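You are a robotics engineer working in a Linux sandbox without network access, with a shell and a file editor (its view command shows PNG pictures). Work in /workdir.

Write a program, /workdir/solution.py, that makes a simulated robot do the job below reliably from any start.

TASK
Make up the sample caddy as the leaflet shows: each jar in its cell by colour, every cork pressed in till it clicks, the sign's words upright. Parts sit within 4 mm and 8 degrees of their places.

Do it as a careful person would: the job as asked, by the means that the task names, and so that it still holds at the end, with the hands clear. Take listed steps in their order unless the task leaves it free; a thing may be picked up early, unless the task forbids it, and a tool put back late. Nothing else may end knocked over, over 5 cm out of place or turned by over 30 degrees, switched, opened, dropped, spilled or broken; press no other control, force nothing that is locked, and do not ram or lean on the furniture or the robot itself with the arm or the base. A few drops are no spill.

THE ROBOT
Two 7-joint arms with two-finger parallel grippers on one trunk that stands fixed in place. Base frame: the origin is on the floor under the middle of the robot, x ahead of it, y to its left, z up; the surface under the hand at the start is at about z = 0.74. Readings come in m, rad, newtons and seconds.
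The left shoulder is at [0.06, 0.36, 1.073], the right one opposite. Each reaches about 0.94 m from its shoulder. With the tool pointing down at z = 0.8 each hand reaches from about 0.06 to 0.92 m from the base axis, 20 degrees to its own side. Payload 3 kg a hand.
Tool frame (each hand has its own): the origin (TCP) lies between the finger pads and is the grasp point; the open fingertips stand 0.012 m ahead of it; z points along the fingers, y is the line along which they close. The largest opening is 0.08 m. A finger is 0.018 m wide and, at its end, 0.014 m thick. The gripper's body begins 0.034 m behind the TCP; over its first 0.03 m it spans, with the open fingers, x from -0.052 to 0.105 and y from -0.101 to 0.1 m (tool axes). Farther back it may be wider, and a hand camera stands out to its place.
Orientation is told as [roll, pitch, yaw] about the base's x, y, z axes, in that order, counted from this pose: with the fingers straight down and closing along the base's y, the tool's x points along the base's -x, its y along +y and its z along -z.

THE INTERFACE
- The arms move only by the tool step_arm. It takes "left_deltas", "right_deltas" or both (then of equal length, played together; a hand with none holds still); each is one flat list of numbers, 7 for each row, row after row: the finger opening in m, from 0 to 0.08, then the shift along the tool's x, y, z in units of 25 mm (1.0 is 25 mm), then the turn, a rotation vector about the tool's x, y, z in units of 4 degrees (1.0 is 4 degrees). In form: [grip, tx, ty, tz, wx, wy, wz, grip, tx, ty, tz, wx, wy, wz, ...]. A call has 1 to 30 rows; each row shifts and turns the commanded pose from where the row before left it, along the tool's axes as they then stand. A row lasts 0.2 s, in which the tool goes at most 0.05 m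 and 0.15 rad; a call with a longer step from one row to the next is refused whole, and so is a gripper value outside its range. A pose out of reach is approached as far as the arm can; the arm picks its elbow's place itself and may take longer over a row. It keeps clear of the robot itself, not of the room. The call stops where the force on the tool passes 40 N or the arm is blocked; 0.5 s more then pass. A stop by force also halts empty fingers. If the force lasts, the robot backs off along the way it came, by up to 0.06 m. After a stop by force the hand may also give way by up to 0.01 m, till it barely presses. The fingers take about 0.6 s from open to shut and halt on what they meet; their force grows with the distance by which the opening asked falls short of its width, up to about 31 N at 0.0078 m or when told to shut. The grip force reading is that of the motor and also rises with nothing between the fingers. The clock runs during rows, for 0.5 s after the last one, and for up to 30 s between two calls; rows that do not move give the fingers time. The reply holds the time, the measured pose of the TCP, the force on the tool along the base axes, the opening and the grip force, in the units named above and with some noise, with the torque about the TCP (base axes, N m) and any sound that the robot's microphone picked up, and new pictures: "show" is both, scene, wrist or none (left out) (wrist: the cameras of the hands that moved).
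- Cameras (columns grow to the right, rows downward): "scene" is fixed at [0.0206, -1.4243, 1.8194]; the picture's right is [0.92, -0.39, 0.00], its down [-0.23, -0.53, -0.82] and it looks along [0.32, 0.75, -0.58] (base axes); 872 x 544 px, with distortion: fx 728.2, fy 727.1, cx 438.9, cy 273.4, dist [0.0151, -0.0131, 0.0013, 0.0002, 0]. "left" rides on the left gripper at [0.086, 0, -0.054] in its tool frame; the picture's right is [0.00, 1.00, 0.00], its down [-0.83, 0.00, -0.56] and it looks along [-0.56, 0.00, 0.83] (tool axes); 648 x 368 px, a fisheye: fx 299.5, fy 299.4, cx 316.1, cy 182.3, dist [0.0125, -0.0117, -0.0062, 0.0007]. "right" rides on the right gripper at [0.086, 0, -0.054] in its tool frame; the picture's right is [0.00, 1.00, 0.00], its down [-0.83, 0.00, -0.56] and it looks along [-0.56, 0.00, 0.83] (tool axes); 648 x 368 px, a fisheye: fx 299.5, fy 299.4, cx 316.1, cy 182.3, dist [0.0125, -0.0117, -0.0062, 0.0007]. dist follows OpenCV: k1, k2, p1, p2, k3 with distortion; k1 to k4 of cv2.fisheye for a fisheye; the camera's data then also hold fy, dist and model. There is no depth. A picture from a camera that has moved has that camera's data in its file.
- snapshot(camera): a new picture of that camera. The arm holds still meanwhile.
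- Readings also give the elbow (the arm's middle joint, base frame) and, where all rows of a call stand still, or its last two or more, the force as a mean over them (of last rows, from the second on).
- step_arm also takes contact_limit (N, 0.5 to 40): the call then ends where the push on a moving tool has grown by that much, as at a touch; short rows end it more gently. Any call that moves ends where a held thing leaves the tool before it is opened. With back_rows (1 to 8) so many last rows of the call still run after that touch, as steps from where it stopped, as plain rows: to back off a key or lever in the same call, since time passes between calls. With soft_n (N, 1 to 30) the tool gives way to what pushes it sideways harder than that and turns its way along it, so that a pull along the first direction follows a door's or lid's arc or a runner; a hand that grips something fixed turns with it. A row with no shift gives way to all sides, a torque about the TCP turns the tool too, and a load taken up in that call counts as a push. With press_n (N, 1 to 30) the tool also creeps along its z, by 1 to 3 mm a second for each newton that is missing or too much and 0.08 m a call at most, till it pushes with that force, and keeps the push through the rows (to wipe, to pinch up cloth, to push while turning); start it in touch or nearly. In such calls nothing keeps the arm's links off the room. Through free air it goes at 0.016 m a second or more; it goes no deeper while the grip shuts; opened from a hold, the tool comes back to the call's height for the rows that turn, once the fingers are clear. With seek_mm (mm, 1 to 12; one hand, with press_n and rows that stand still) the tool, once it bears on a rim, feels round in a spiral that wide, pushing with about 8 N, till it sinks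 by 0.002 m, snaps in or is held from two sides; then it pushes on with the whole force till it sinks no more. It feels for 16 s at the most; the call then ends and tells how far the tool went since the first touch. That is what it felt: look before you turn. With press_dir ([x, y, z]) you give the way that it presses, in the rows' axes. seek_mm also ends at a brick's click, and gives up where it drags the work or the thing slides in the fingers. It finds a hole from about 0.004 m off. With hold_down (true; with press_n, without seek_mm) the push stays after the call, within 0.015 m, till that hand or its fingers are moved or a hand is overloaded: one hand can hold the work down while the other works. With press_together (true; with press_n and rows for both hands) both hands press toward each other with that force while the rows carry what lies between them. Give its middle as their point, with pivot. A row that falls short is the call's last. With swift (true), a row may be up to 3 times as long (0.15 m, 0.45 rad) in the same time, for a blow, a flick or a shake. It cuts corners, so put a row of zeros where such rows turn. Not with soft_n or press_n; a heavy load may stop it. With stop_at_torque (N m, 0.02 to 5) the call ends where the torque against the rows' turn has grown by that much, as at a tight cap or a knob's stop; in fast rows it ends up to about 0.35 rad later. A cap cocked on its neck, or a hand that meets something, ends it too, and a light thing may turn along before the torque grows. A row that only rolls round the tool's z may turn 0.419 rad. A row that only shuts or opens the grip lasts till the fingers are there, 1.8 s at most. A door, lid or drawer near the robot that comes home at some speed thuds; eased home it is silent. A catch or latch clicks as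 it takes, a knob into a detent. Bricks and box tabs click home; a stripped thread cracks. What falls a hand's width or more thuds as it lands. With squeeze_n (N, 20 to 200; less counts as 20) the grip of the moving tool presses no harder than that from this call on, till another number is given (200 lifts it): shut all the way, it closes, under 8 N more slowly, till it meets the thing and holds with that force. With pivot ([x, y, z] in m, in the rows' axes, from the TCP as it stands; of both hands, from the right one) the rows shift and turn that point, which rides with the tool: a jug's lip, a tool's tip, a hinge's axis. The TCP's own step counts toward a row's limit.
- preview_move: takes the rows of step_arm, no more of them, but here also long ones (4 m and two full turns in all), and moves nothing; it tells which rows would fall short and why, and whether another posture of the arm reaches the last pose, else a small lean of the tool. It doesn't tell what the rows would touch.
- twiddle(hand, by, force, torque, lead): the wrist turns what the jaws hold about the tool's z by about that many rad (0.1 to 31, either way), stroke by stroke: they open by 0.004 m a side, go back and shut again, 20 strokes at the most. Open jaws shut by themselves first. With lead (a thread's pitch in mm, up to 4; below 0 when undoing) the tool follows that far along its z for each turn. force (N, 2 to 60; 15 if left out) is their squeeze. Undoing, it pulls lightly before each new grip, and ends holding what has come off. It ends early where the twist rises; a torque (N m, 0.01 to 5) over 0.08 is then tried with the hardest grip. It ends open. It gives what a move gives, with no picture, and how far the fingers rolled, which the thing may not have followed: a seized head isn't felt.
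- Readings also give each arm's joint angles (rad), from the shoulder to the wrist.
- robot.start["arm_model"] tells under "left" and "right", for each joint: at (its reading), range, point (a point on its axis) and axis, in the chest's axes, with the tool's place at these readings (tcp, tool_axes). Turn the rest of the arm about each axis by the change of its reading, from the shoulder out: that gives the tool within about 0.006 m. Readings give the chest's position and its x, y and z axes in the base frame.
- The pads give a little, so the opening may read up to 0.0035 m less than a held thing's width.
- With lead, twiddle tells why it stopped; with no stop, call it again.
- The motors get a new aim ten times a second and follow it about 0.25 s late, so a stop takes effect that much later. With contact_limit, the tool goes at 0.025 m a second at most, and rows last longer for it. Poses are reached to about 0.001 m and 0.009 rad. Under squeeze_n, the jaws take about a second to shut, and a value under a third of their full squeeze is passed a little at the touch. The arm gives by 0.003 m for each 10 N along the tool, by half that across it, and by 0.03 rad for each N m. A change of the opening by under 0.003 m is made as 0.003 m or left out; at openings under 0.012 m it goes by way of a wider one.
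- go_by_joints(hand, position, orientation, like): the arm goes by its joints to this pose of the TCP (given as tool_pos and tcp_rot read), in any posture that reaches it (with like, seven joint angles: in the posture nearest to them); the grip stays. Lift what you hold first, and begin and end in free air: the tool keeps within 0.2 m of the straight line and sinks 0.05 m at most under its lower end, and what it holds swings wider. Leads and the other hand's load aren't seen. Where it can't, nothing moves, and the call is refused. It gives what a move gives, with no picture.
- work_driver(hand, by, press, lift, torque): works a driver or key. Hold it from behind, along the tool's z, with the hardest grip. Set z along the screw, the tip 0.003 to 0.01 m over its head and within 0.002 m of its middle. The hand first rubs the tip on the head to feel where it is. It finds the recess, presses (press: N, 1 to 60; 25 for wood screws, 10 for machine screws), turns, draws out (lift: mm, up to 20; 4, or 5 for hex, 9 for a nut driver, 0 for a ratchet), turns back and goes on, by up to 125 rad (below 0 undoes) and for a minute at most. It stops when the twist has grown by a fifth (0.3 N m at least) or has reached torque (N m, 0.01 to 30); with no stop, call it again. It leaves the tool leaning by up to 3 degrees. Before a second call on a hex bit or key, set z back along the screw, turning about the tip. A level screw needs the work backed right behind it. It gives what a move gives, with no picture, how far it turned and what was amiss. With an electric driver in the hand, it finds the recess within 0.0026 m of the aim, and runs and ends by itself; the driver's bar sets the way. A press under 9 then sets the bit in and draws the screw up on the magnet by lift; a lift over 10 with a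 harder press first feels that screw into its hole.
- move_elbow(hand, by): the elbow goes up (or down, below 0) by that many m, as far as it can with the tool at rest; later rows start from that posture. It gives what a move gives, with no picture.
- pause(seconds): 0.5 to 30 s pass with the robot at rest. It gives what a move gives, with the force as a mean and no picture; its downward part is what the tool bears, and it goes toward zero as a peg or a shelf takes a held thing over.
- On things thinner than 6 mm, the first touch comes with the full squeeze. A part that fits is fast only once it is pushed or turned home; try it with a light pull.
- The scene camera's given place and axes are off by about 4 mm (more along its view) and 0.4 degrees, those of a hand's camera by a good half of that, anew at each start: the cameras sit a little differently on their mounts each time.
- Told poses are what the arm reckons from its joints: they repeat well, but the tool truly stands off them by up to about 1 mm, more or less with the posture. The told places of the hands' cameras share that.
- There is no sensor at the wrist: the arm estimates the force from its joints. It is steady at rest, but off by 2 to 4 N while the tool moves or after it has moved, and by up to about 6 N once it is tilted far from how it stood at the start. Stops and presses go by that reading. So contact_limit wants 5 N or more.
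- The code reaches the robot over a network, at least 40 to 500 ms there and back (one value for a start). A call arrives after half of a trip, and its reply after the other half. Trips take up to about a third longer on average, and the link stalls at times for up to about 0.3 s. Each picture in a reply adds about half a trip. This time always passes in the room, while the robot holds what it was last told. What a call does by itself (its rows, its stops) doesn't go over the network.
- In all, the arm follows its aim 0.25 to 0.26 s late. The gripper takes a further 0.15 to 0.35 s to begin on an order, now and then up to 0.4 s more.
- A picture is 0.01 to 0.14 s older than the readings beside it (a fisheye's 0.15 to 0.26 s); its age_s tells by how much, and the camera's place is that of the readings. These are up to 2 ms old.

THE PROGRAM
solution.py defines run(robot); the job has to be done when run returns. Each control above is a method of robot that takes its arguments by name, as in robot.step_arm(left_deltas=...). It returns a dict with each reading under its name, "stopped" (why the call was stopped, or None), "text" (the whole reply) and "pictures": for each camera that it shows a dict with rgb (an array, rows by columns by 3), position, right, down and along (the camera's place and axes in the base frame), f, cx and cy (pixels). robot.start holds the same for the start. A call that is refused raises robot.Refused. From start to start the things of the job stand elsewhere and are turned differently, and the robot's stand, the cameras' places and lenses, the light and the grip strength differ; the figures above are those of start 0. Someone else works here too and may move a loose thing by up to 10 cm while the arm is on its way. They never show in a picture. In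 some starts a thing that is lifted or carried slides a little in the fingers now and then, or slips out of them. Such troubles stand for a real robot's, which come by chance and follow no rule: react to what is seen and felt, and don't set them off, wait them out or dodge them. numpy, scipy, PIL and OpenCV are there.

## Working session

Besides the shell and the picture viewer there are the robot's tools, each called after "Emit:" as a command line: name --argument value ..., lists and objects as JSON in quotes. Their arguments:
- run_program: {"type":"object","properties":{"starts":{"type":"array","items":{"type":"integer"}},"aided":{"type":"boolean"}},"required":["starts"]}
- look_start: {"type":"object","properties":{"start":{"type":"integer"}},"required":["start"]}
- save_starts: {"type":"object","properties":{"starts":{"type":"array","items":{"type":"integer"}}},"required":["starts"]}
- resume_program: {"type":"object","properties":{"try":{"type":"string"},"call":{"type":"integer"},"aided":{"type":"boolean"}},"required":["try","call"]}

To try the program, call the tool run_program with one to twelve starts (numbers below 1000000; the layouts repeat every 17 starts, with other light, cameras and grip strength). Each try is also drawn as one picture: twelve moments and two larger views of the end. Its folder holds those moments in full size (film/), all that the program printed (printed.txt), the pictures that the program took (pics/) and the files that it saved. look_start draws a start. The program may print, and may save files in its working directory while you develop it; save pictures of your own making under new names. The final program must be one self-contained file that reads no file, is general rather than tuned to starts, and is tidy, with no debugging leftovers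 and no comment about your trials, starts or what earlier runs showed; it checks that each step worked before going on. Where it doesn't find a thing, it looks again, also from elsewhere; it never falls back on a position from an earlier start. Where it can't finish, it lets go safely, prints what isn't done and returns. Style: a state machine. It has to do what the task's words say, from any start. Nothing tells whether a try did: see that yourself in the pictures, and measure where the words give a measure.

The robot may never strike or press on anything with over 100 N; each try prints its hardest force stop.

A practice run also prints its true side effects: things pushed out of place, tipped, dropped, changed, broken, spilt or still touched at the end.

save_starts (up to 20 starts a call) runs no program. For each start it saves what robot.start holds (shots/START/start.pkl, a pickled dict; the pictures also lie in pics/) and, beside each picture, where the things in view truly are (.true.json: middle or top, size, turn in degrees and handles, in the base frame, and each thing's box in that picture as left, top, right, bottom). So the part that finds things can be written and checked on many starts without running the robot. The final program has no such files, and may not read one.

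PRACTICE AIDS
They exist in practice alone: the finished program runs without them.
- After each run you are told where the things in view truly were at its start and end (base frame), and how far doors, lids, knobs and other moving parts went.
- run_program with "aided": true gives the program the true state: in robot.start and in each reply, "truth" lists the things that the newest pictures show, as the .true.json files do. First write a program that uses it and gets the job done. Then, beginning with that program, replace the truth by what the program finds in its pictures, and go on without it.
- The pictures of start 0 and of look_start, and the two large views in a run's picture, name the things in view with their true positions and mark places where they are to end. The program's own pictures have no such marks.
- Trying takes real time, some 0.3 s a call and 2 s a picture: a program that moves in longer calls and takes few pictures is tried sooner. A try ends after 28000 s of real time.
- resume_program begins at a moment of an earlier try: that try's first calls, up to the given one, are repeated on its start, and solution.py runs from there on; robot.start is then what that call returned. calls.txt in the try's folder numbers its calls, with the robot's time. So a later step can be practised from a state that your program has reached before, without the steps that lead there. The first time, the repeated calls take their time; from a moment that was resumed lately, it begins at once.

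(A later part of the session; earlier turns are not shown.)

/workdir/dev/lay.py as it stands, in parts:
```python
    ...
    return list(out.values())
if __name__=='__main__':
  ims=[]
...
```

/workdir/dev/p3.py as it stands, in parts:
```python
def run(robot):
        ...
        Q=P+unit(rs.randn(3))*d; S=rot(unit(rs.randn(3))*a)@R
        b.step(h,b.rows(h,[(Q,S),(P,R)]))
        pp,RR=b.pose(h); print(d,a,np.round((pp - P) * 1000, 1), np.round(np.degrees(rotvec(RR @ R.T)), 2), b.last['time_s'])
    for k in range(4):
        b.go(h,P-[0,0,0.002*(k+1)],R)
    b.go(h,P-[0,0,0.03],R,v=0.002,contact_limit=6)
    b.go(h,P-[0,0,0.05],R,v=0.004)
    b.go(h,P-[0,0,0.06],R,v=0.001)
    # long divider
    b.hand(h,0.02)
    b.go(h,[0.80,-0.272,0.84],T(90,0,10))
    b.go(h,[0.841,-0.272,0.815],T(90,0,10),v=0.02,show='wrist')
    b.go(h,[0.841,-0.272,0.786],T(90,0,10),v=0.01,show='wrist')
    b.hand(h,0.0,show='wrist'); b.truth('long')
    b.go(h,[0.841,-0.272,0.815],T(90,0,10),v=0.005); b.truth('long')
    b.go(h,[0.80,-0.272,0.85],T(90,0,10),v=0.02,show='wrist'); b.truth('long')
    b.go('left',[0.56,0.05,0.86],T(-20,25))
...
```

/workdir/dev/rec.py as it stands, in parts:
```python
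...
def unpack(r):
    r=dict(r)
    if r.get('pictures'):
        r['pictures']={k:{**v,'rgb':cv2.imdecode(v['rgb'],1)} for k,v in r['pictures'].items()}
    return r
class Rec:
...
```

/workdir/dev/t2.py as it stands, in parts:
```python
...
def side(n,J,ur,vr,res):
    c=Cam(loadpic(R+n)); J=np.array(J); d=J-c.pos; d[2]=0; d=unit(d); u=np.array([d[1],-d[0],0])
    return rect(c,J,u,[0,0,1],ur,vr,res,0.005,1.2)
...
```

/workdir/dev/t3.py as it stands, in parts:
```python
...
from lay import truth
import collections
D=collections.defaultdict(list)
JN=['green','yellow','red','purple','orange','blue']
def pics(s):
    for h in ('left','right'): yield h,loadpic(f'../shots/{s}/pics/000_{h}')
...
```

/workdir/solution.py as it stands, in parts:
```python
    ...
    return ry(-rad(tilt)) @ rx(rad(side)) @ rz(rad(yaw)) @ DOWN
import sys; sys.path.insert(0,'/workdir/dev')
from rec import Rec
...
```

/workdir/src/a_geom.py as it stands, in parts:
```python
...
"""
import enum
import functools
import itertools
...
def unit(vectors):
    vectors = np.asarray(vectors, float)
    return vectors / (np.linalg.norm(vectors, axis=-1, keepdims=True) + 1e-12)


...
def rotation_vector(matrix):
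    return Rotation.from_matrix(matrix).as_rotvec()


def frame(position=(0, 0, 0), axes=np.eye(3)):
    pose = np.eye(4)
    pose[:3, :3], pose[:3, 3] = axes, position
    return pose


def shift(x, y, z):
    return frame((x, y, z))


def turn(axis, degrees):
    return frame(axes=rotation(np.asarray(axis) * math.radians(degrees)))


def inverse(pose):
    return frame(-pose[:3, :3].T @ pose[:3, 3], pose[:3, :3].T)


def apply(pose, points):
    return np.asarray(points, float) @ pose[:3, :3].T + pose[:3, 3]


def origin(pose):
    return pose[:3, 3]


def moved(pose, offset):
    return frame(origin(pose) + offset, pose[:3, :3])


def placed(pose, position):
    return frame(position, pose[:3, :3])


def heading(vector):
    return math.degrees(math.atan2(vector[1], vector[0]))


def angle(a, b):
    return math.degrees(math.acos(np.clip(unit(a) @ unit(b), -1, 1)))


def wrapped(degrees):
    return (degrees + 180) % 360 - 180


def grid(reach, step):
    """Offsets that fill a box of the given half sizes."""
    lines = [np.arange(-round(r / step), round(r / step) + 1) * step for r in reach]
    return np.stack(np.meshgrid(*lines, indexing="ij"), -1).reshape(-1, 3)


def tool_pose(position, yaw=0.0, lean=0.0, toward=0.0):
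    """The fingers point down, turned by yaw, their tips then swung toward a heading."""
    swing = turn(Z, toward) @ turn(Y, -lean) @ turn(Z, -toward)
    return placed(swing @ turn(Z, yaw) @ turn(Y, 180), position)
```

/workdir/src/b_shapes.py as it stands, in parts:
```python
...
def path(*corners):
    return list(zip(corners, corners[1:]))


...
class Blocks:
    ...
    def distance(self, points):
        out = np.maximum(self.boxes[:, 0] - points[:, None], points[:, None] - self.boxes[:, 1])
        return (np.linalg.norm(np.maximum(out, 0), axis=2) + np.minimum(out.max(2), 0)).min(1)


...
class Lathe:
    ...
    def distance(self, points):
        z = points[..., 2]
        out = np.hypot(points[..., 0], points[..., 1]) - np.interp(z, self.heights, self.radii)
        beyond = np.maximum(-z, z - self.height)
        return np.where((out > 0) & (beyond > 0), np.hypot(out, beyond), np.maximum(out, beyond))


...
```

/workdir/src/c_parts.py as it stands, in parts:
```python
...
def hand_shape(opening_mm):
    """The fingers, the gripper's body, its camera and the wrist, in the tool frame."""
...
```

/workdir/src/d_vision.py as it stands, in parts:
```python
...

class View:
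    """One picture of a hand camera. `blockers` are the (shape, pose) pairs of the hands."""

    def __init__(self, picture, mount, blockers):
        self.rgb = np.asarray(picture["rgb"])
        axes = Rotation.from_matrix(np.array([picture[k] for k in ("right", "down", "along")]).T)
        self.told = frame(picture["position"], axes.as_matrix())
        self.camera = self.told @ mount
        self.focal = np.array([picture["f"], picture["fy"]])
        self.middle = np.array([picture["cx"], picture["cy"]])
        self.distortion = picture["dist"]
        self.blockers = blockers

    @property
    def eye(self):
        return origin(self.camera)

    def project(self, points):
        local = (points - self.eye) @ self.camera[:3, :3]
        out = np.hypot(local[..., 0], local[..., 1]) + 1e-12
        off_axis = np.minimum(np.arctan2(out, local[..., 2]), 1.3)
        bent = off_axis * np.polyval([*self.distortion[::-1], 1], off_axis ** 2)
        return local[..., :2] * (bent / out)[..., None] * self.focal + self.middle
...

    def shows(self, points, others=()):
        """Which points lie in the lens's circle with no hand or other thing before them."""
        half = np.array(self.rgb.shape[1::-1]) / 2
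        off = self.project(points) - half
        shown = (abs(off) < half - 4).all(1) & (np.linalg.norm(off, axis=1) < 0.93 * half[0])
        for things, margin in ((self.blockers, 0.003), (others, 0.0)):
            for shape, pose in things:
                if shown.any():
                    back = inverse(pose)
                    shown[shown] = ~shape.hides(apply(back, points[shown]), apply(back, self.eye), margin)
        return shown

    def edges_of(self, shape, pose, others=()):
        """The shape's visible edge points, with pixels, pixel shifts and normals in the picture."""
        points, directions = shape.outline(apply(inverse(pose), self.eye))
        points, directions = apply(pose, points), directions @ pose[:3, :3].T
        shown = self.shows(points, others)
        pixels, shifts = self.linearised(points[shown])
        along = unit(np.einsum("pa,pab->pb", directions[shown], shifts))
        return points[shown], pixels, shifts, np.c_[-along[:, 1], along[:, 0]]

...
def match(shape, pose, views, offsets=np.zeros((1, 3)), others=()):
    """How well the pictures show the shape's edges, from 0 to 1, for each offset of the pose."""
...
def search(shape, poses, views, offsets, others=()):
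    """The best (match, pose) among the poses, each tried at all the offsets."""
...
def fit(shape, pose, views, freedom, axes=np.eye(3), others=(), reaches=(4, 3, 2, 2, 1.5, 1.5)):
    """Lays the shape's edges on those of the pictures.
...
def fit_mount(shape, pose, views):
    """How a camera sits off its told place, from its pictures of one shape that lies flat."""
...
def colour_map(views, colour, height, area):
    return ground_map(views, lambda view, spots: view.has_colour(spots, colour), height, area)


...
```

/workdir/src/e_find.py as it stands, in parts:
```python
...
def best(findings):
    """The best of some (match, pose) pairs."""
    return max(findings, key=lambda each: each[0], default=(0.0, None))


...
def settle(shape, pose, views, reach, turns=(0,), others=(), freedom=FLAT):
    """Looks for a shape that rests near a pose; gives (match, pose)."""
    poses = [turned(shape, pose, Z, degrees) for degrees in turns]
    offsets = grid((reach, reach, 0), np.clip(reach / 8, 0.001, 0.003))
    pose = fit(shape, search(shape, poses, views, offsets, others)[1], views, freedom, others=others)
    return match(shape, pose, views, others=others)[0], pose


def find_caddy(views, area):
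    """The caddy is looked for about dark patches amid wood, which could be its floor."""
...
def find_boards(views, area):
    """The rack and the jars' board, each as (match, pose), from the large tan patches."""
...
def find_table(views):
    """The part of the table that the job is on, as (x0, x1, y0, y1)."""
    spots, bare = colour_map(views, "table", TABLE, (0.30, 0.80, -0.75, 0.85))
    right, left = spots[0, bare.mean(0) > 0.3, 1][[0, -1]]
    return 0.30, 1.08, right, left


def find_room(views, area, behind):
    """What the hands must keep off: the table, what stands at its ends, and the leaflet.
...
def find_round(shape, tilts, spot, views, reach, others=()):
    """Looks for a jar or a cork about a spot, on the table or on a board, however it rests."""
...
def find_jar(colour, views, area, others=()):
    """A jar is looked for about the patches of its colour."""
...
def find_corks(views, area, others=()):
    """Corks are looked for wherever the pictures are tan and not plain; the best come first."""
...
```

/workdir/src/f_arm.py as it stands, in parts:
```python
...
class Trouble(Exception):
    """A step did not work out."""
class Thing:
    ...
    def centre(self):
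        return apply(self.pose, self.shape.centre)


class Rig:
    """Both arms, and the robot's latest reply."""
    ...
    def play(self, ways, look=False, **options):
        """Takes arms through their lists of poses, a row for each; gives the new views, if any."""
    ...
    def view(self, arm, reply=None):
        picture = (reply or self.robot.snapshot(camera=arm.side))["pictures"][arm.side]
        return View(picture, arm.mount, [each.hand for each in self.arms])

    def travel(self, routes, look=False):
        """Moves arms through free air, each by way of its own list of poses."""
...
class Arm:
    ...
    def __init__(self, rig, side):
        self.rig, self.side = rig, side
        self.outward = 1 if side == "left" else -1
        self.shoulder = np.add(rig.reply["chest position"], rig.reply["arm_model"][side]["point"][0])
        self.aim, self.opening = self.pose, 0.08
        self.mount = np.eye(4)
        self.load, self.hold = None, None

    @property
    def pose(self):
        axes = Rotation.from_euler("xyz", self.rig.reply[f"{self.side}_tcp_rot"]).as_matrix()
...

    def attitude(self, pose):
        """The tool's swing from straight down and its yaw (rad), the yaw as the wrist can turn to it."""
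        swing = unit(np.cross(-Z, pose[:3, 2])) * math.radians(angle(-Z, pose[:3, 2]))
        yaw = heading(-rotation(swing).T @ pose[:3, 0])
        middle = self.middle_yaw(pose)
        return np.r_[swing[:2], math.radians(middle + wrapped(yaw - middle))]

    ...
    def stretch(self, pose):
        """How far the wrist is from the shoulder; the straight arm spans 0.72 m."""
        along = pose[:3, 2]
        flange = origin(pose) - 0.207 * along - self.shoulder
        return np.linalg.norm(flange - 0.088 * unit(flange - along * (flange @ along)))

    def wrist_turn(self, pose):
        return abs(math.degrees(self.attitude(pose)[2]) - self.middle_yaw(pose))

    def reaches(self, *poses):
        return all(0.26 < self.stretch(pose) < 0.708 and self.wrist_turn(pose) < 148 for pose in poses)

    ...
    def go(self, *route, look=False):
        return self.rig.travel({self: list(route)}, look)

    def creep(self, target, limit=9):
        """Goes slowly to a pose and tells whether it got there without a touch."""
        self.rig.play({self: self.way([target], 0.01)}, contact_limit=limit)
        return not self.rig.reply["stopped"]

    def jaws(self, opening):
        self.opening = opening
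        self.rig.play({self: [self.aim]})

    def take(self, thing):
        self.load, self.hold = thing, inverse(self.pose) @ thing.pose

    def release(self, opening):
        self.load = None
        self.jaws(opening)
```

```bash
cd /workdir/src; python3 - <<'E'
p='d_vision.py'; s=open(p).read()
a=s.index('class View:'); b=s.index('    @property\n    def eye')
s=s[:a]+'''class View:
    """One picture of a hand camera. `blockers` are the (shape, pose) pairs of the hands and their loads."""

    def __init__(self, picture, mount, blockers):
        self.rgb = np.asarray(picture["rgb"])
        axes = Rotation.from_matrix(np.array([picture[k] for k in ("right", "down", "along")]).T)
        self.told = frame(picture["position"], axes.as_matrix())
        self.camera = self.told @ mount
        self.focal = np.array([picture["f"], picture["fy"]])
        self.middle = np.array([picture["cx"], picture["cy"]])
        self.distortion = picture["dist"]
        self.blockers = blockers

'''+s[b:]
s=s.replace('''    def shows(self, points, others=()):''','''    def shows(self, points, others=(), own=None):''')
s=s.replace('''                if shown.any():''','''                if shown.any() and (shape is not own or not margin):''')
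s=s.replace("shown = self.shows(points, others)","shown = self.shows(points, others, shape)")
open(p,'w').write(s)
p='f_arm.py'; s=open(p).read()
s=s.replace('''        return View(picture, arm.mount, [each.hand for each in self.arms])''','''        plates = [each.load.body for each in self.arms if each.load and isinstance(each.load.shape, Plate)]
        return View(picture, arm.mount, [each.hand for each in self.arms] + plates)''')
s=s.replace('''        self.load, self.hold = None, None
''','''        self.load, self.hold = None, None
        self.first_view = View(rig.reply["pictures"][side], self.mount, [])
        self.camera_in_tool = inverse(self.pose) @ self.first_view.told
''')
s=s.replace('''    def attitude(self, pose):''','''    def bodies(self, pose, opening=None):
        """The hand and its load as they would be with the tool at a pose."""
        hand = hand_shape(round(1000 * (self.width if opening is None else opening))), pose
        return [hand] + ([(self.load.shape, pose @ self.hold)] if self.load else [])

    def imagined_view(self, pose, blockers):
        view = copy.copy(self.first_view)
        view.camera, view.blockers = pose @ self.camera_in_tool, self.bodies(pose) + blockers
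        return view

    def attitude(self, pose):''')
s=s.replace('''    def take(self, thing):
        self.load, self.hold = thing, inverse(self.pose) @ thing.pose
''','''    def take(self, thing, hold):
        self.load, self.hold = thing, hold
        thing.pose = self.pose @ hold

    def press(self, force, **options):
        """Presses straight down and tells whether something clicked."""
        down = [float(v) for v in self.aim[:3, :3].T @ -Z]
        self.rig.play({self: [self.aim] * options.pop("rows", 2)}, press_n=force, press_dir=down, **options)
        return "click" in self.rig.reply["text"]

    def steer(self, target):
        """Moves by the measured miss, which is finer than aiming at the target itself."""
        swing = target[:3, :3] @ self.pose[:3, :3].T
        if np.linalg.norm(rotation_vector(swing)) < 0.004:
            swing = np.eye(3)
        self.go(frame(origin(self.aim) + origin(target) - origin(self.pose), swing @ self.aim[:3, :3]))
''')
open(p,'w').write(s)
p='a_geom.py'; s=open(p).read()
s=s.replace("import enum\n","import collections\nimport copy\nimport enum\n")
open(p,'w').write(s)
E
cat > g_plan.py <<'E'
# ------------------------------------------------------------------ planning

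def face_grip(point, flip, tilt=0):
    """A tool pose in a thing's frame that closes along its y; tilt above 0 lifts the camera."""
    return frame(point) @ turn(Z, flip) @ turn(Y, 180 + tilt)


def backed(pose, distance=0.06):
    return pose @ shift(0, 0, -distance)


def looking_at(point, yaw, distance, steep=27):
    """A tool pose whose camera has the point in its free middle, `steep` degrees off the vertical."""
    pose = tool_pose(point, yaw, steep - 27, yaw)
    return pose @ turn(Y, -27) @ shift(0, 0, -distance) @ turn(Y, 27) @ shift(-0.086, 0, 0.054)


def lowest(bodies):
    return min(apply(pose, shape.skin)[:, 2].min() for shape, pose in bodies)


def centred_hold(shape, hold):
    """Where a thing comes to lie once the pads have closed on it from both sides."""
    grip_point = apply(inverse(hold), np.zeros(3))
    if isinstance(shape, Lathe) and shape is not SPOON:
        anchor, now = np.array([0, 0, grip_point[2]]), hold[:3, 2]
        wanted = now * (1, 0, 1)
    else:
        anchor, now = grip_point * (1, 0, 1), hold[:3, 1]
        wanted = Y * np.sign(now[1])
    about = frame(apply(hold, anchor))
    hold = about @ turn(unit(np.cross(now, wanted)), angle(now, wanted)) @ inverse(about) @ hold
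    return moved(hold, -Y * apply(hold, anchor)[1])


def round_grips(shape, pose):
    """Tool poses, in its own frame, that take a jar or a cork across its axis; the plainest first."""
    axis, up = pose[:3, 2], pose[2, :3]
    if angle(axis, Z) < 40:
        return [face_grip((0, 0, shape.height - 0.0015 - 0.00006 * abs(tilt)), spin, tilt)
                for tilt in (0, 10, -10, 20, -20, 30, 40, 50) for spin in range(0, 360, 15)]
    if angle(axis, Z) > 140:
        return [face_grip(shape.centre, spin, 180 + tilt)
                for tilt in (45, 35, 20, 0) for spin in range(0, 360, 15)]
    height = 0.030 if shape is JAR else 0.016
    grips = []
    for slant, roll, flip in itertools.product((45, 35, 25, 10, 0, -15, -30), (0, 15, -15, 30, -30), (0, 180)):
        tilt = (90 - slant) * (1 if flip else -1)
        for depth in (0.002, -0.002):
            grips.append(turn(Z, heading(up) + roll) @ face_grip((0, 0, height), flip, -tilt) @ shift(0, 0, depth))
    return grips


def free_spots(views, area, half_sizes, wanted):
    """Spots of bare table with that much room about them, the nearest to the wanted one first."""
    spots, bare = colour_map(views, "table", TABLE + 0.008, area)
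    window = np.ones([2 * round(size / 0.005) + 1 for size in half_sizes], np.uint8)
    solid = cv2.medianBlur((bare > 0.5).astype(np.uint8), 3)
    free = spots[cv2.erode(solid, window, borderValue=0) > 0] * (1, 1, 0) + TABLE * Z
    return free[np.argsort(np.linalg.norm(free[:, :2] - wanted, axis=1))]


E
cat > h_job.py <<'E'
# ------------------------------------------------------------------ the job

class State(enum.Enum):
    SURVEY = enum.auto()
    BRING_CADDY = enum.auto()
    CALIBRATE = enum.auto()
    FETCH_RACK = enum.auto()
    LIFT_SIGN = enum.auto()
    DIVIDERS = enum.auto()
    JARS = enum.auto()
    CORKS = enum.auto()
    SPOON = enum.auto()
    SIGN = enum.auto()
    RETURN_RACK = enum.auto()
    PARK = enum.auto()
    END = enum.auto()


def cell(colour):
    column, row = CELLS[colour]
    x, y = CAVITY_MIDDLE
    return shift(x + (1 - column) * CELL_PITCH, y + (0.5 - row) * CELL_PITCH, CADDY_FLOOR)


class Part(Thing):
    """A thing that goes into the caddy: its seat there, and how far above it it first meets a rim."""

    def __init__(self, name, shape, seat, entry, in_rack=None):
        super().__init__(name, shape)
        self.seat, self.entry, self.in_rack = seat, entry, in_rack


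class Job:
    WORK_SPOT = (0.43, 0.0)
    RACK_WITHIN = 0.845

    def __init__(self, robot):
        self.rig = Rig(robot)
        self.left, self.right = self.rig.arms
        self.caddy, self.rack = Thing("caddy", CADDY), Thing("rack", RACK)
        middle = shift(*CAVITY_MIDDLE, CADDY_FLOOR)
        self.dividers = [Part("long divider", LONG_DIVIDER, middle, 0.030, shift(0, -0.045, 0))]
        self.dividers += [Part("short divider", SHORT_DIVIDER, middle @ shift(side * CELL_PITCH / 2, 0, 0)
                               @ turn(Z, -90), 0.030, shift(0, y, 0)) for side, y in ((-1, -0.135), (1, -0.09))]
        self.jars = {colour: Part(f"{colour} jar", JAR, cell(colour), 0.040) for colour in CELLS}
        self.corks = {colour: Part(f"cork of the {colour} jar", CORK, cell(colour) @ shift(0, 0, 0.051), 0.009)
                      for colour in CELLS}
        self.spoon = Part("spoon", SPOON, shift(*SPOON_HOLE, CADDY_FLOOR), 0.030, shift(0.15, -0.05, 0))
        self.sign = Part("sign", SIGN, shift(*SLOT_MIDDLE, CADDY_FLOOR), 0.030, np.eye(4))
        self.parts = [*self.dividers, *self.jars.values(), *self.corks.values(), self.spoon, self.sign]
        self.area, self.room, self.views = None, [], []
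        self.rack_home, self.loose_corks = None, []

    def run(self):
        steps = {State.SURVEY: self.survey, State.BRING_CADDY: self.bring_caddy,
                 State.CALIBRATE: self.calibrate, State.FETCH_RACK: self.fetch_rack,
                 State.LIFT_SIGN: self.lift_sign, State.DIVIDERS: self.put_divider,
                 State.JARS: self.put_jar, State.CORKS: self.put_cork, State.SPOON: self.put_spoon,
                 State.SIGN: self.put_sign, State.RETURN_RACK: self.return_rack, State.PARK: self.park_both}
        state = State.SURVEY
        while state is not State.END:
            try:
                state = steps[state]()
            except Trouble as trouble:
                print(f"{state.name}: {trouble}")
                return

    # ---- what stands where

    def bodies(self, *leaving_out):
        """All known things that no hand holds, as (shape, pose) pairs."""
        skip = [*leaving_out, *(arm.load for arm in self.rig.arms)]
        things = [self.caddy, self.rack, *self.parts, *self.loose_corks]
        return [thing.body for thing in things if thing.pose is not None and thing not in skip]

    def near(self, thing):
        """The bodies that could hide a thing."""
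        return [(shape, pose) for shape, pose in self.bodies(thing) if shape.distance(
            apply(inverse(pose), thing.centre[None]))[0] < thing.shape.radius + 0.06]

    def set_caddy(self, pose):
        change = pose @ inverse(self.caddy.pose)
        self.caddy.pose = pose
        for part in self.parts:
            if part.done:
                part.pose = change @ part.pose

    def set_rack(self, pose):
        self.rack.pose = pose
        for part in self.parts:
            if part.in_rack is not None:
                part.pose = pose @ part.in_rack

    def see_caddy(self, views):
        score, pose = settle(CADDY, self.caddy.pose, views, 0.008, (-2, 0, 2), self.near(self.caddy))
        if score < 0.4:
            raise Trouble("the caddy is not where it was")
        self.set_caddy(pose)

    def see_rack(self, views):
        score, pose = settle(RACK, self.rack.pose, views, 0.012, (-3, 0, 3), self.near(self.rack))
        if score < 0.35:
            raise Trouble("the rack is not where it was")
        self.set_rack(pose)

    def see_round(self, thing, views):
        tilts = JAR_TILTS if thing.shape is JAR else CORK_TILTS
        others = self.near(thing)
        score, pose = best(find_round(thing.shape, tilts, thing.centre, views, 0.012, others))
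        if score < 0.45:
            raise Trouble(f"the {thing.name} is not where it was")
        if angle(pose[:3, 2], Z) < 10:
            level = [shift(*apply(pose, thing.shape.centre)[:2], height) for height in (TABLE, BOARD)]
            pose = best(settle(thing.shape, each, views, 0.006, others=others) for each in level)[1]
        thing.pose = pose

    def see_load(self, arm, views):
        """Measures how the load sits in the fingers, in which it can slide and swing."""
        shape, tool = arm.load.shape, arm.pose
        others = self.near(arm.load)
        poses = [tool @ turn(Y, swing) @ arm.hold for swing in (0, -2, 2, -5, 5)]
        offsets = grid((0.004, 0, 0.004), 0.001) @ tool[:3, :3].T
        pose = search(shape, poses, views, offsets, others)[1]
        pose = fit(shape, pose, views, np.array([0.002, 0.0005, 0.002, 0.5, 3, 0.3]), tool[:3, :3], others)
        score = match(shape, pose, views, others=others)[0]
        if score < 0.35:
            raise Trouble(f"the {arm.load.name} is not seen in the hand")
        arm.take(arm.load, inverse(tool) @ pose)

    # ---- moving about

    def obstacles(self, arm, *leaving_out):
        other = self.rig.other(arm)
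        return self.room + self.bodies(*leaving_out) + other.bodies(other.pose)

    def route(self, arm, target):
        """A way up, across and down, no higher than the things in between ask for."""
        obstacles = self.obstacles(arm)
        for floor in (0.795, 0.835, 0.885, 0.92):
            tops = [moved(pose, Z * max(0, floor - lowest(arm.bodies(pose)))) for pose in (arm.aim, target)]
            way = arm.way(tops, 0.02)[len(arm.way(tops[:1], 0.02)) - 1:]
            room = [min(gap(body, obstacles) for body in arm.bodies(pose)) for pose in way]
            if min(room) >= min(0.015, room[0] - 0.002, room[-1] - 0.002):
                break
        return [pose for pose, before in zip(tops + [target], [arm.aim] + tops)
                if pose is target or not np.allclose(pose, before, atol=1e-4)]

    def fly(self, targets, look=False):
        return self.rig.travel({arm: self.route(arm, target) for arm, target in targets.items()}, look)

    def parked(self, arm):
        return tool_pose((0.40, 0.38 * arm.outward, 1.02), -60 * arm.outward)

    def make_room(self, arm):
        other = self.rig.other(arm)
        if np.linalg.norm(origin(other.aim) - origin(self.parked(other))) > 0.05:
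            self.fly({other: self.parked(other)})

    def effort(self, arm, pose):
        return np.linalg.norm(arm.attitude(pose) - arm.attitude(arm.aim))

    def viewpoint(self, arm, point, yaws, distance=0.2, steeps=(27, 40, 52)):
        """A free pose within reach from which the arm's camera has the point well in view."""
        other = self.rig.other(arm)
        obstacles, blockers = self.obstacles(arm), other.bodies(other.pose)
        around = point + grid((0.04, 0.04, 0), 0.02)
        for farther, steep, yaw, aside in itertools.product((0, 0.04, 0.08, 0.13), steeps, yaws, (0, 25, -25)):
            pose = looking_at(point, yaw, distance + farther, steep)
            eye = frame(origin(pose @ arm.camera_in_tool))
            pose = eye @ turn(Z, aside) @ inverse(eye) @ pose
            if (arm.reaches(pose) and arm.imagined_view(pose, blockers).shows(around).mean() > 0.75
                    and min(gap(body, obstacles) for body in arm.bodies(pose)) > 0.03):
                return pose
        raise Trouble(f"the {arm.side} hand finds no place to look from")

    def look_at(self, arm, point, yaws=(0, 30, -30), distance=0.2):
        return self.fly({arm: self.viewpoint(arm, point, yaws, distance)}, look=True)

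    def look_over(self, xs=(0.48, 0.70), height=1.0):
        """Both cameras sweep the table."""
        views = []
        for x, y in ((xs[0], 0.12), (xs[1], 0.12), (xs[1], 0.40), (xs[0], 0.40)):
            views += self.rig.travel({self.left: [tool_pose((x, y, height), 0, 12, 180)],
                                      self.right: [tool_pose((x, y - 0.54, height), 0, 12, 180)]}, look=True)
        return views

    # ---- taking and putting

    def can_grasp(self, arm, grasp, opening, thing, least=0.002):
        obstacles = self.obstacles(arm, thing)
        return arm.reaches(grasp, backed(grasp), moved(grasp, 0.04 * Z)) and all(
            gap(arm.bodies(backed(grasp, back), opening)[0], obstacles) > least for back in (0, 0.02, 0.05))

    def close_on(self, arm, thing, grasp, widths):
        """Goes from nearby onto the grasp and shuts the fingers."""
        arm.go(backed(grasp, 0.03))
        if not arm.creep(grasp):
            raise Trouble(f"the fingers met something on their way to the {thing.name}")
        arm.jaws(0.0)
        if not widths[0] < arm.width < widths[1]:
            raise Trouble(f"the fingers did not close on the {thing.name}")
        hold = inverse(arm.pose) @ thing.pose
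        arm.take(thing, hold if thing in (self.caddy, self.rack) else centred_hold(thing.shape, hold))

    def lift(self, arm, height):
        if not arm.creep(moved(arm.aim, height * Z), 15):
            raise Trouble(f"the {arm.load.name} does not come free")

    def take_from_rack(self, part, grip, widths, lift):
        arm = self.right
        arm.opening = 0.03
        self.see_rack(self.look_at(arm, part.centre))
        self.see_rack(self.fly({arm: backed(part.pose @ grip)}, look=True))
        self.close_on(arm, part, part.pose @ grip, widths)
        if lift:
            part.in_rack = None
            self.lift(arm, lift)

    def take_round(self, arm, thing):
        opening = thing.shape.width + 0.016
        for _ in range(4):
            grip = self.choose_round_grip(arm, thing, opening)
            before = thing.pose
            arm.opening = 0.08
            self.see_round(thing, self.fly({arm: backed(thing.pose @ grip)}, look=True))
            if angle(thing.pose[:3, 2], before[:3, 2]) < 12:
                swing = turn(unit(np.cross(before[:3, 2], thing.pose[:3, 2])), angle(before[:3, 2], thing.pose[:3, 2]))
                thing.pose = placed(swing @ before, origin(thing.pose))
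                if self.can_grasp(arm, thing.pose @ grip, opening, thing, 0.0005):
                    arm.opening = opening
                    self.close_on(arm, thing, thing.pose @ grip, (0.024, 0.045))
                    return
        raise Trouble(f"no grip on the {thing.name}")

    def choose_round_grip(self, arm, thing, opening):
        grips = round_grips(thing.shape, thing.pose)
        if angle(thing.pose[:3, 2], Z) < 40:
            usual = -45 * arm.outward
            grips.sort(key=lambda grip: angle(grip[:3, 2], -Z)
                       + 0.04 * abs(wrapped(heading(-(thing.pose @ grip)[:3, 0]) - usual)))
        for least in (0.006, 0.002):
            for grip in grips:
                if self.can_grasp(arm, thing.pose @ grip, opening, thing, least):
                    return grip
        raise Trouble(f"the {thing.name} is out of reach")

    def hand_over_sign(self, taker):
        giver = self.rig.other(taker)
        self.fly({taker: self.parked(taker)})
        self.fly({giver: shift(0.46, 0, 0.90) @ turn(Z, -90) @ inverse(giver.hold)})
        taker.opening = 0.03
        views = self.look_at(taker, self.sign.centre, [-yaw * taker.outward for yaw in (45, 30, 60)])
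        self.see_load(giver, views + [self.rig.view(giver)])
        grasp = self.sign.pose @ self.sign_grip(taker)
        taker.go(backed(grasp, 0.1))
        self.close_on(taker, self.sign, grasp, (0.001, 0.005))
        giver.release(0.03)
        giver.go(backed(giver.aim))

    @staticmethod
    def sign_grip(arm):
        return face_grip((-0.03 * arm.outward, 0, SIGN.height - 0.008), 90 - 90 * arm.outward, -30)

    def seat_of(self, arm, part):
        """The part's seat in the caddy; a round part is turned so that the hand has the most room."""
        if part.shape not in (JAR, CORK):
            return part.seat
        obstacles = self.obstacles(arm, part, *[jar for jar in self.jars.values() if part.shape is CORK
                                                and np.allclose(jar.seat[:2, 3], part.seat[:2, 3])])
        options = []
        for spin in range(0, 360, 15):
            seat = part.seat @ turn(Z, spin)
            tool = self.caddy.pose @ seat @ inverse(arm.hold)
            if arm.reaches(tool, moved(tool, 0.06 * Z)):
                room = gap(arm.bodies(tool, arm.width + 0.008)[0], obstacles)
                options.append((min(room, 0.003) - 0.0003 * self.effort(arm, tool), seat))
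        return best(options)[1]

    def line_up(self, arm, part, watched):
        """Brings the held part just over its seat and gives the tool's pose with the part home."""
        seat = self.seat_of(arm, part)
        views = self.fly({arm: self.caddy.pose @ shift(0, 0, part.entry + 0.03) @ seat @ inverse(arm.hold)},
                         look=True)
        self.see_caddy(views)
        if watched:
            watcher = self.rig.other(arm)
            normal = heading(part.pose[:3, 1])
            yaws = [yaw for yaw in (normal + off for off in (-45, 45, 135, -135, -30, 30, -60, 60))
                    if math.sin(math.radians(yaw)) * watcher.outward < 0]
            yaws.sort(key=lambda yaw: math.cos(math.radians(yaw)) < 0)
            point = apply(part.pose, (0, 0, 0.01))
            view, = self.fly({watcher: self.viewpoint(watcher, point, yaws, 0.22, (52, 40))}, look=True)
            seen = fit(CADDY, self.caddy.pose, [view], np.array([0.001] * 3 + [0.1] * 3), others=self.near(self.caddy))
            view.camera = self.caddy.pose @ inverse(seen) @ view.camera
            views.append(view)
        self.see_load(arm, views)
        home = self.caddy.pose @ seat @ inverse(arm.hold)
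        for above in (0.012, 0.007, 0.003):
            arm.steer(moved(home, Z * (part.entry + above)))
        return home

    def sink(self, arm, home, left_over=0.0):
        """Lowers the held part until it is no more than `left_over` above its seat."""
        def height():
            return origin(arm.pose)[2] - origin(home)[2]
        arm.creep(moved(arm.aim, Z * (left_over - height() - 0.001)), 6)
        if height() > left_over + 0.003:
            arm.press(10, seek_mm=3)
        if height() > left_over + 0.003:
            raise Trouble(f"the {arm.load.name} does not go in")

    def let_go(self, arm, part):
        arm.release(arm.width + 0.01)
        part.done = True
        arm.go(moved(arm.aim, 0.05 * Z))

    def tamp(self, arm, part, force):
        """Presses on a part's top with shut fingers; gives the top's height over its due one, and any click."""
        top = apply(self.caddy.pose @ part.seat, (0, 0, part.shape.height))
        top[:2] = apply(part.pose, (0, 0, part.shape.height))[:2]
        over = tool_pose(top + 0.012 * Z, heading(-arm.aim[:3, 0]))
        arm.go(moved(over, Z * 0.035))
        arm.jaws(0.0)
        arm.creep(moved(over, Z * -0.002), 6)
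        clicked = arm.press(force, rows=8)
        height = origin(arm.pose)[2] - origin(over)[2]
        arm.go(moved(over, Z * 0.04))
        return height, clicked

    # ---- the states

    def survey(self):
        self.views = self.look_over()
        self.area = find_table(self.views)
        (score, rack), (_, board) = find_boards(self.views, self.area)
        self.set_rack(rack)
        self.rack_home = rack
        self.room = find_room(self.views, self.area, origin(rack)[0] + 0.015) + [(JAR_BOARD, board)]
        self.caddy.pose = find_caddy(self.views, self.area)[1]
        for colour, jar in self.jars.items():
            jar.pose = find_jar(colour, self.views, self.area)[1]
        return State.BRING_CADDY

    def bring_caddy(self):
        spots = free_spots(self.views, (0.30, 0.56, -0.32, 0.32), (0.09, 0.125), self.WORK_SPOT)
        if not len(spots):
            spots = free_spots(self.views, (0.30, 0.56, -0.36, 0.36), (0.075, 0.11), self.WORK_SPOT)
        goal = frame(spots[0]) @ turn(Z, -90)
        options = []
        for arm, wall, flip, tilt in itertools.product(self.rig.arms, (-0.060, 0.0525), (0, 180), (0, 15, -15)):
            grip = face_grip((0.008, wall, CADDY_TOP - 0.008), flip, tilt)
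            if arm.reaches(goal @ grip) and self.can_grasp(arm, self.caddy.pose @ grip, 0.05, self.caddy):
                options.append((-abs(tilt) - 100 * max(0.68, arm.stretch(self.caddy.pose @ grip))
                                - 0.01 * arm.wrist_turn(goal @ grip), (arm, grip)))
        arm, grip = best(options)[1]
        self.make_room(arm)
        arm.opening = 0.05
        self.see_caddy(self.fly({arm: backed(self.caddy.pose @ grip, 0.09)}, look=True))
        self.close_on(arm, self.caddy, self.caddy.pose @ grip, (0.006, 0.028))
        start, end = arm.aim, goal @ inverse(arm.hold)
        obstacles = self.bodies()
        for height in (0.042, 0.08):
            across = moved(start, origin(goal) - origin(self.caddy.pose))
            route = [moved(pose, height * Z) for pose in (start, across, end)]
            if min(gap((CADDY, pose @ arm.hold), obstacles) for pose in arm.way(route, 0.02)[3:]) > 0.008:
                break
        arm.creep(route[0], 30)
        self.rig.play({arm: arm.way(route[1:] + [moved(end, 0.012 * Z)], 0.025)})
        arm.creep(moved(end, -0.001 * Z), 14)
        arm.release(0.05)
        arm.go(backed(arm.aim))
        self.caddy.pose = goal
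        return State.CALIBRATE

    def calibrate(self):
        for arm in sorted(self.rig.arms, key=lambda each: np.linalg.norm(origin(each.aim) - self.caddy.centre)):
            self.make_room(arm)
            arm.opening = 0.08
            views = []
            for yaw in (150, 75, -10):
                pose = looking_at(apply(self.caddy.pose, (0, 0, CADDY_TOP)), -yaw * arm.outward, 0.17)
                views += self.fly({arm: pose}, look=True)
            self.see_caddy(views)
            arm.mount, self.caddy.pose = fit_mount(CADDY, self.caddy.pose, views)
        return State.FETCH_RACK

    def fetch_rack(self):
        self.make_room(self.right)
        if origin(self.rack.pose)[0] > self.RACK_WITHIN:
            handle = self.dividers[1]
            self.take_from_rack(handle, face_grip((0, 0, 0.033), 180), (0.001, 0.005), 0)
            pull = X * (self.RACK_WITHIN - 0.01 - origin(self.rack.pose)[0])
            if not self.right.creep(moved(self.right.aim, pull), 20):
                raise Trouble("the rack does not slide")
            self.right.release(0.03)
            self.set_rack(moved(self.rack.pose, pull))
            self.right.go(backed(self.right.aim))
        return State.LIFT_SIGN

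    def lift_sign(self):
        self.take_from_rack(self.sign, self.sign_grip(self.right), (0.001, 0.005), 0.035)
        self.hand_over_sign(self.left)
        self.make_room(self.right)
        return State.DIVIDERS

    def put_divider(self):
        part = next((each for each in self.dividers if not each.done), None)
        if part is None:
            self.hand_over_sign(self.right)
            return State.JARS
        arm = self.right
        self.take_from_rack(part, face_grip((0, 0, 0.037), 180), (0.001, 0.005), 0.02)
        home = self.line_up(arm, part, watched=True)
        self.sink(arm, home, 0.0 if part.shape is LONG_DIVIDER else 0.017)
        self.let_go(arm, part)
        part.pose = self.caddy.pose @ part.seat
        if self.tamp(arm, part, 10)[0] > 0.002:
            raise Trouble(f"the {part.name} is not down")
        return State.DIVIDERS

    def put_jar(self):
        part = next((each for each in self.jars.values() if not each.done), None)
        if part is None:
            self.hand_over_sign(self.left)
            return State.CORKS
        arm = self.left
        self.make_room(arm)
        self.take_round(arm, part)
        if angle(arm.hold[:3, 2], -Z) > 25:
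            self.stand_up(arm, part)
            return State.JARS
        home = self.line_up(arm, part, watched=False)
        self.sink(arm, home)
        self.let_go(arm, part)
        return State.JARS

    def stand_up(self, arm, thing):
        """Sets the held jar or cork down on a free spot, as nearly upright as the hand can get it."""
        spots = free_spots(self.views, (0.32, 0.62, -0.5, 0.5), (0.035, 0.035), (0.45, 0.27 * arm.outward))
        obstacles = self.obstacles(arm)
        spots = [spot for spot in spots[::7][:150] if gap((JAR, frame(spot)), self.bodies()) > 0.045][:4]
        swing = arm.hold[:3, 2]
        upright = math.degrees(math.atan2(swing[0], -swing[2]))
        for short, spot, yaw in itertools.product(range(0, int(abs(upright)) + 5, 5), spots, range(-180, 180, 30)):
            tool = turn(Z, yaw) @ turn(Y, 180 + upright - np.sign(upright) * short)
            load = tool @ arm.hold
            tool = moved(tool, spot - apply(load, thing.shape.centre) * (1, 1, 0) - Z * lowest([(thing.shape, load)]))
            if arm.reaches(tool, backed(tool)) and gap(arm.bodies(tool, arm.width + 0.012)[0], obstacles) > 0.003:
                break
        else:
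            raise Trouble(f"no place to stand the {thing.name} up")
        self.fly({arm: moved(tool, 0.015 * Z)})
        arm.creep(moved(tool, -0.001 * Z), 6)
        arm.release(arm.width + 0.012)
        arm.go(backed(arm.aim, 0.07))
        thing.pose = frame(spot)

    def put_cork(self):
        colour = next((colour for colour, cork in self.corks.items() if not cork.done), None)
        if colour is None:
            return State.SPOON
        arm, part = self.right, self.corks[colour]
        self.make_room(arm)
        if part.pose is None:
            if not self.loose_corks:
                views = []
                arm.opening = 0.08
                for x, y in ((0.50, -0.02), (0.72, -0.02), (0.76, -0.36), (0.50, -0.36)):
                    views += self.fly({arm: tool_pose((x, y, 0.96), 0, 8, 180)}, look=True)
                found = find_corks(views, (*self.area[:3], 0.3), self.bodies())
                self.loose_corks = [Thing("cork", CORK, pose) for score, pose in found if score > 0.45]
            part.pose = self.loose_corks.pop(0).pose
        self.take_round(arm, part)
        if angle(arm.hold[:3, 2], -Z) > 15:
            self.stand_up(arm, part)
            return State.CORKS
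        jar = self.jars[colour]
        part.seat = inverse(self.caddy.pose) @ shift(*jar.centre[:2], TABLE + CADDY_FLOOR + 0.051)
        home = self.line_up(arm, part, watched=False)
        arm.creep(moved(arm.aim, Z * -0.012), 6)
        clicked = arm.press(25, seek_mm=3)
        self.let_go(arm, part)
        if not clicked:
            self.tamp(arm, part, 30)
        return State.CORKS

    def put_spoon(self):
        arm, part = self.right, self.spoon
        self.take_from_rack(part, face_grip((0, 0, 0.094), 180), (0.003, 0.013), 0.035)
        home = self.line_up(arm, part, watched=True)
        self.sink(arm, home, 0.008)
        self.let_go(arm, part)
        return State.SIGN

    def put_sign(self):
        arm, part = self.left, self.sign
        self.make_room(arm)
        home = self.line_up(arm, part, watched=True)
        self.sink(arm, home, 0.012)
        self.let_go(arm, part)
        return State.RETURN_RACK

    def return_rack(self):
        return State.PARK

    def park_both(self):
        self.fly({arm: self.parked(arm) for arm in self.rig.arms})
        return State.END


def run(robot):
    Job(robot).run()
E
cd ../dev; cat > hook.py <<'E'
# ---- dev hook (appended to the program while developing)
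import sys, os, time, traceback
sys.path.insert(0,'/workdir/dev')
from rec import Rec
_LOG=[None]; _T0=time.process_time(); _J=[None]
def log(*a):
    j=_J[0]; r=j.rig.robot if j else None
    s='[%3d %5.1f c%.0f] '%(getattr(r,'n',0), j.rig.reply['time_s'] if j else 0, time.process_time()-_T0)+' '.join(str(x) for x in a)
    _LOG[0].write(s+'\n'); _LOG[0].flush()
def _f(v,n=1): return '['+' '.join('%.*f'%(n,x) for x in np.ravel(v))+']'
def _p(P): return 'None' if P is None else _f(origin(P)*1000)+' tilt %.1f yaw %.1f'%(angle(P[:3,2],Z),heading(P[:,0]))
def _true(thing):
    j=_J[0]; key={'caddy':'caddy','jar':'jar','cork':'cork','spoon':'spoon','sign':'sign','divider':'divider'}
    k=[v for kk,v in key.items() if kk in thing.name.split(' of ')[0]]
    tr=[t for t in j.rig.reply.get('truth',[]) if k and k[0] in t['name']]
    if not tr: return ''
    t=min(tr,key=lambda t:np.linalg.norm(thing.centre-t['centre'])); d=(thing.centre-t['centre'])*1000
    return ' | vs truth %s tilt %s yaw %s'%(_f(d),t['tilt'],t['yaw']) if np.linalg.norm(d)<40 else ''
def _wrap(owner,name,after=None,before=None):
    f=getattr(owner,name) if not isinstance(owner,dict) else owner[name]
    def g(*a,**k):
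        c=before(*a,**k) if before else None
        r=f(*a,**k)
        if after: after(r,c,*a,**k)
        return r
    if isinstance(owner,dict): owner[name]=g
    else: setattr(owner,name,g)
def _play(r,c,rig,ways,look=False,**o):
    t=rig.reply; ex=[l for l in t['text'].split('\n') if not l.startswith(('time_s','left_','right_','chest','left joints','right joints','pictures','stops so far'))]
    for arm,w in ways.items():
        log('  play',arm.side[0],len(w),'L' if look else '',{k:v for k,v in o.items() if k!='press_dir'} or '',_f(origin(arm.pose)*1000),'err',_f((origin(arm.pose)-origin(arm.aim))*1000),_f(np.degrees(rotation_vector(arm.pose[:3,:3]@arm.aim[:3,:3].T)),2),'w %.1f'%(arm.width*1000),'F',t[arm.side+'_ft_force'],_true(arm.load) if arm.load else '')
    if ex: log('    TEXT',ex)
_wrap(Rig,'play',_play)
_wrap(globals(),'settle',lambda r,c,shape,pose,*a,**k: log('    settle %.2f'%r[0],_p(r[1]),'moved',_f((origin(r[1])-origin(pose))*1000)))
_wrap(globals(),'find_round',lambda r,c,*a,**k: log('    round',_f([x[0] for x in r],2),_p(best(r)[1])))
_wrap(globals(),'fit_mount',lambda r,c,*a,**k: log('    mount',_f(origin(r[0])*1000,2),_f(np.degrees(rotation_vector(r[0][:3,:3])),2),_p(r[1])))
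_wrap(globals(),'find_corks',lambda r,c,*a,**k: [log('    cork %.2f'%s,_p(P)) for s,P in r])
def _sl(r,c,j,arm,views,*a,**k):
    d=inverse(c); log('  see_load',arm.load.name,'score %.2f'%match(*arm.load.body,views,others=j.near(arm.load))[0],'slid',_f((apply(arm.hold,arm.load.shape.centre)-apply(c,arm.load.shape.centre))*1000),_f(np.degrees(rotation_vector((arm.hold@d)[:3,:3]))),_true(arm.load))
_wrap(Job,'see_load',_sl,lambda j,arm,*a,**k: arm.hold)
_wrap(Job,'see_round',lambda r,c,j,t,*a,**k: log('  see_round',t.name,_p(t.pose),_true(t)))
_wrap(Job,'see_caddy',lambda r,c,j,*a,**k: log('  see_caddy',_true(j.caddy)))
for _n in ('tamp','stand_up','hand_over_sign','sink'):
    if hasattr(Job,_n): _wrap(Job,_n,lambda r,c,*a,_n=_n,**k: log('  <',_n,r),lambda *a,_n=_n,**k: log('  >',_n))
for _n in ('survey','bring_caddy','calibrate','fetch_rack','lift_sign','put_divider','put_jar','put_cork','put_spoon','put_sign','return_rack','park_both','recover','inspect'):
    if hasattr(Job,_n): _wrap(Job,_n,None,lambda *a,_n=_n: log('==',_n))
_ti=Trouble.__init__
def _tinit(s,*a): log('TROUBLE',*a); _ti(s,*a)
Trouble.__init__=_tinit
def run(robot,logfile='log.txt'):
    _LOG[0]=open(logfile,'w')
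    j=Job(Rec(robot) if logfile=='log.txt' else robot); _J[0]=j
    try: j.run()
    except Exception:
        log(traceback.format_exc()); print('EXC',traceback.format_exc().splitlines()[-1][:200])
    log('END')
E
cat > build.sh <<'E'
#!/bin/bash
cd /workdir; cat src/[a-z]_*.py > solution.py
if [ "$1" != final ]; then cat dev/hook.py >> solution.py; fi
if [ -n "$2" ]; then cat $2 >> solution.py; fi
python3 -m py_compile solution.py && wc -l solution.py
E
chmod +x build.sh
cat > fake.py <<'E'
"""dev: a kinematic stand-in that replays recorded survey pictures, to catch errors before a run"""
import sys; sys.path.insert(0,'/workdir/dev')
from rec import load,unpack
class Done(BaseException): pass
class Replay:
    class Refused(Exception): pass
    def __init__(s,run,upto=None):
        s.L=load(run); s.start=unpack(s.L[0][2]); s.n=0; s.upto=upto or len(s.L)-1
    def __getattr__(s,name):
        def call(**kw):
            if s.n>=s.upto: raise Done()
            s.n+=1; n,k,r,t=s.L[s.n]
            if n!=name: print('replay diverged at',s.n,n,name); raise Done()
            if 'refused' in r: raise s.Refused(r['refused'])
            return unpack(r)
        return call
def replay(run,upto=None,src=None,extra=None,logfile='/tmp/replay.txt'):
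    g={'__name__':'sol'}; src=src or '/workdir/solution.py'
    exec(compile(open(src).read(),src,'exec'),g)
    if extra: extra(g)
    try: g['run'](Replay(run,upto),logfile)
    except Done: pass
    return g
E
./build.sh; cat > t9.py <<'E'
from fake import *
g=replay('../runs/007_start17',4,extra=lambda g:g['Job'].look_over.__setattr__('__defaults__',((0.46,0.68),1.0)))
print(open('/tmp/replay.txt').read()[-1500:])
E
python3 t9.py
```

```text
1509 solution.py
SURVEY: the left hand fell short of its aim
[  0   0.0 c0] == survey
[  1   2.3 c0]   play l 3 L  [459.6 100.2 1000.7] err [-0.4 -19.8 0.7] [-0.22 -0.14 0.16] w 80.1 F [3.7, -1.8, -0.3] 
[  1   2.3 c0]   play r 3 L  [459.7 -419.6 999.7] err [-0.3 0.4 -0.3] [0.17 -0.02 0.19] w 80.1 F [0.7, 0.2, -0.6] 
[  1   2.3 c0] TROUBLE the left hand fell short of its aim
[  1   2.3 c0] END
```

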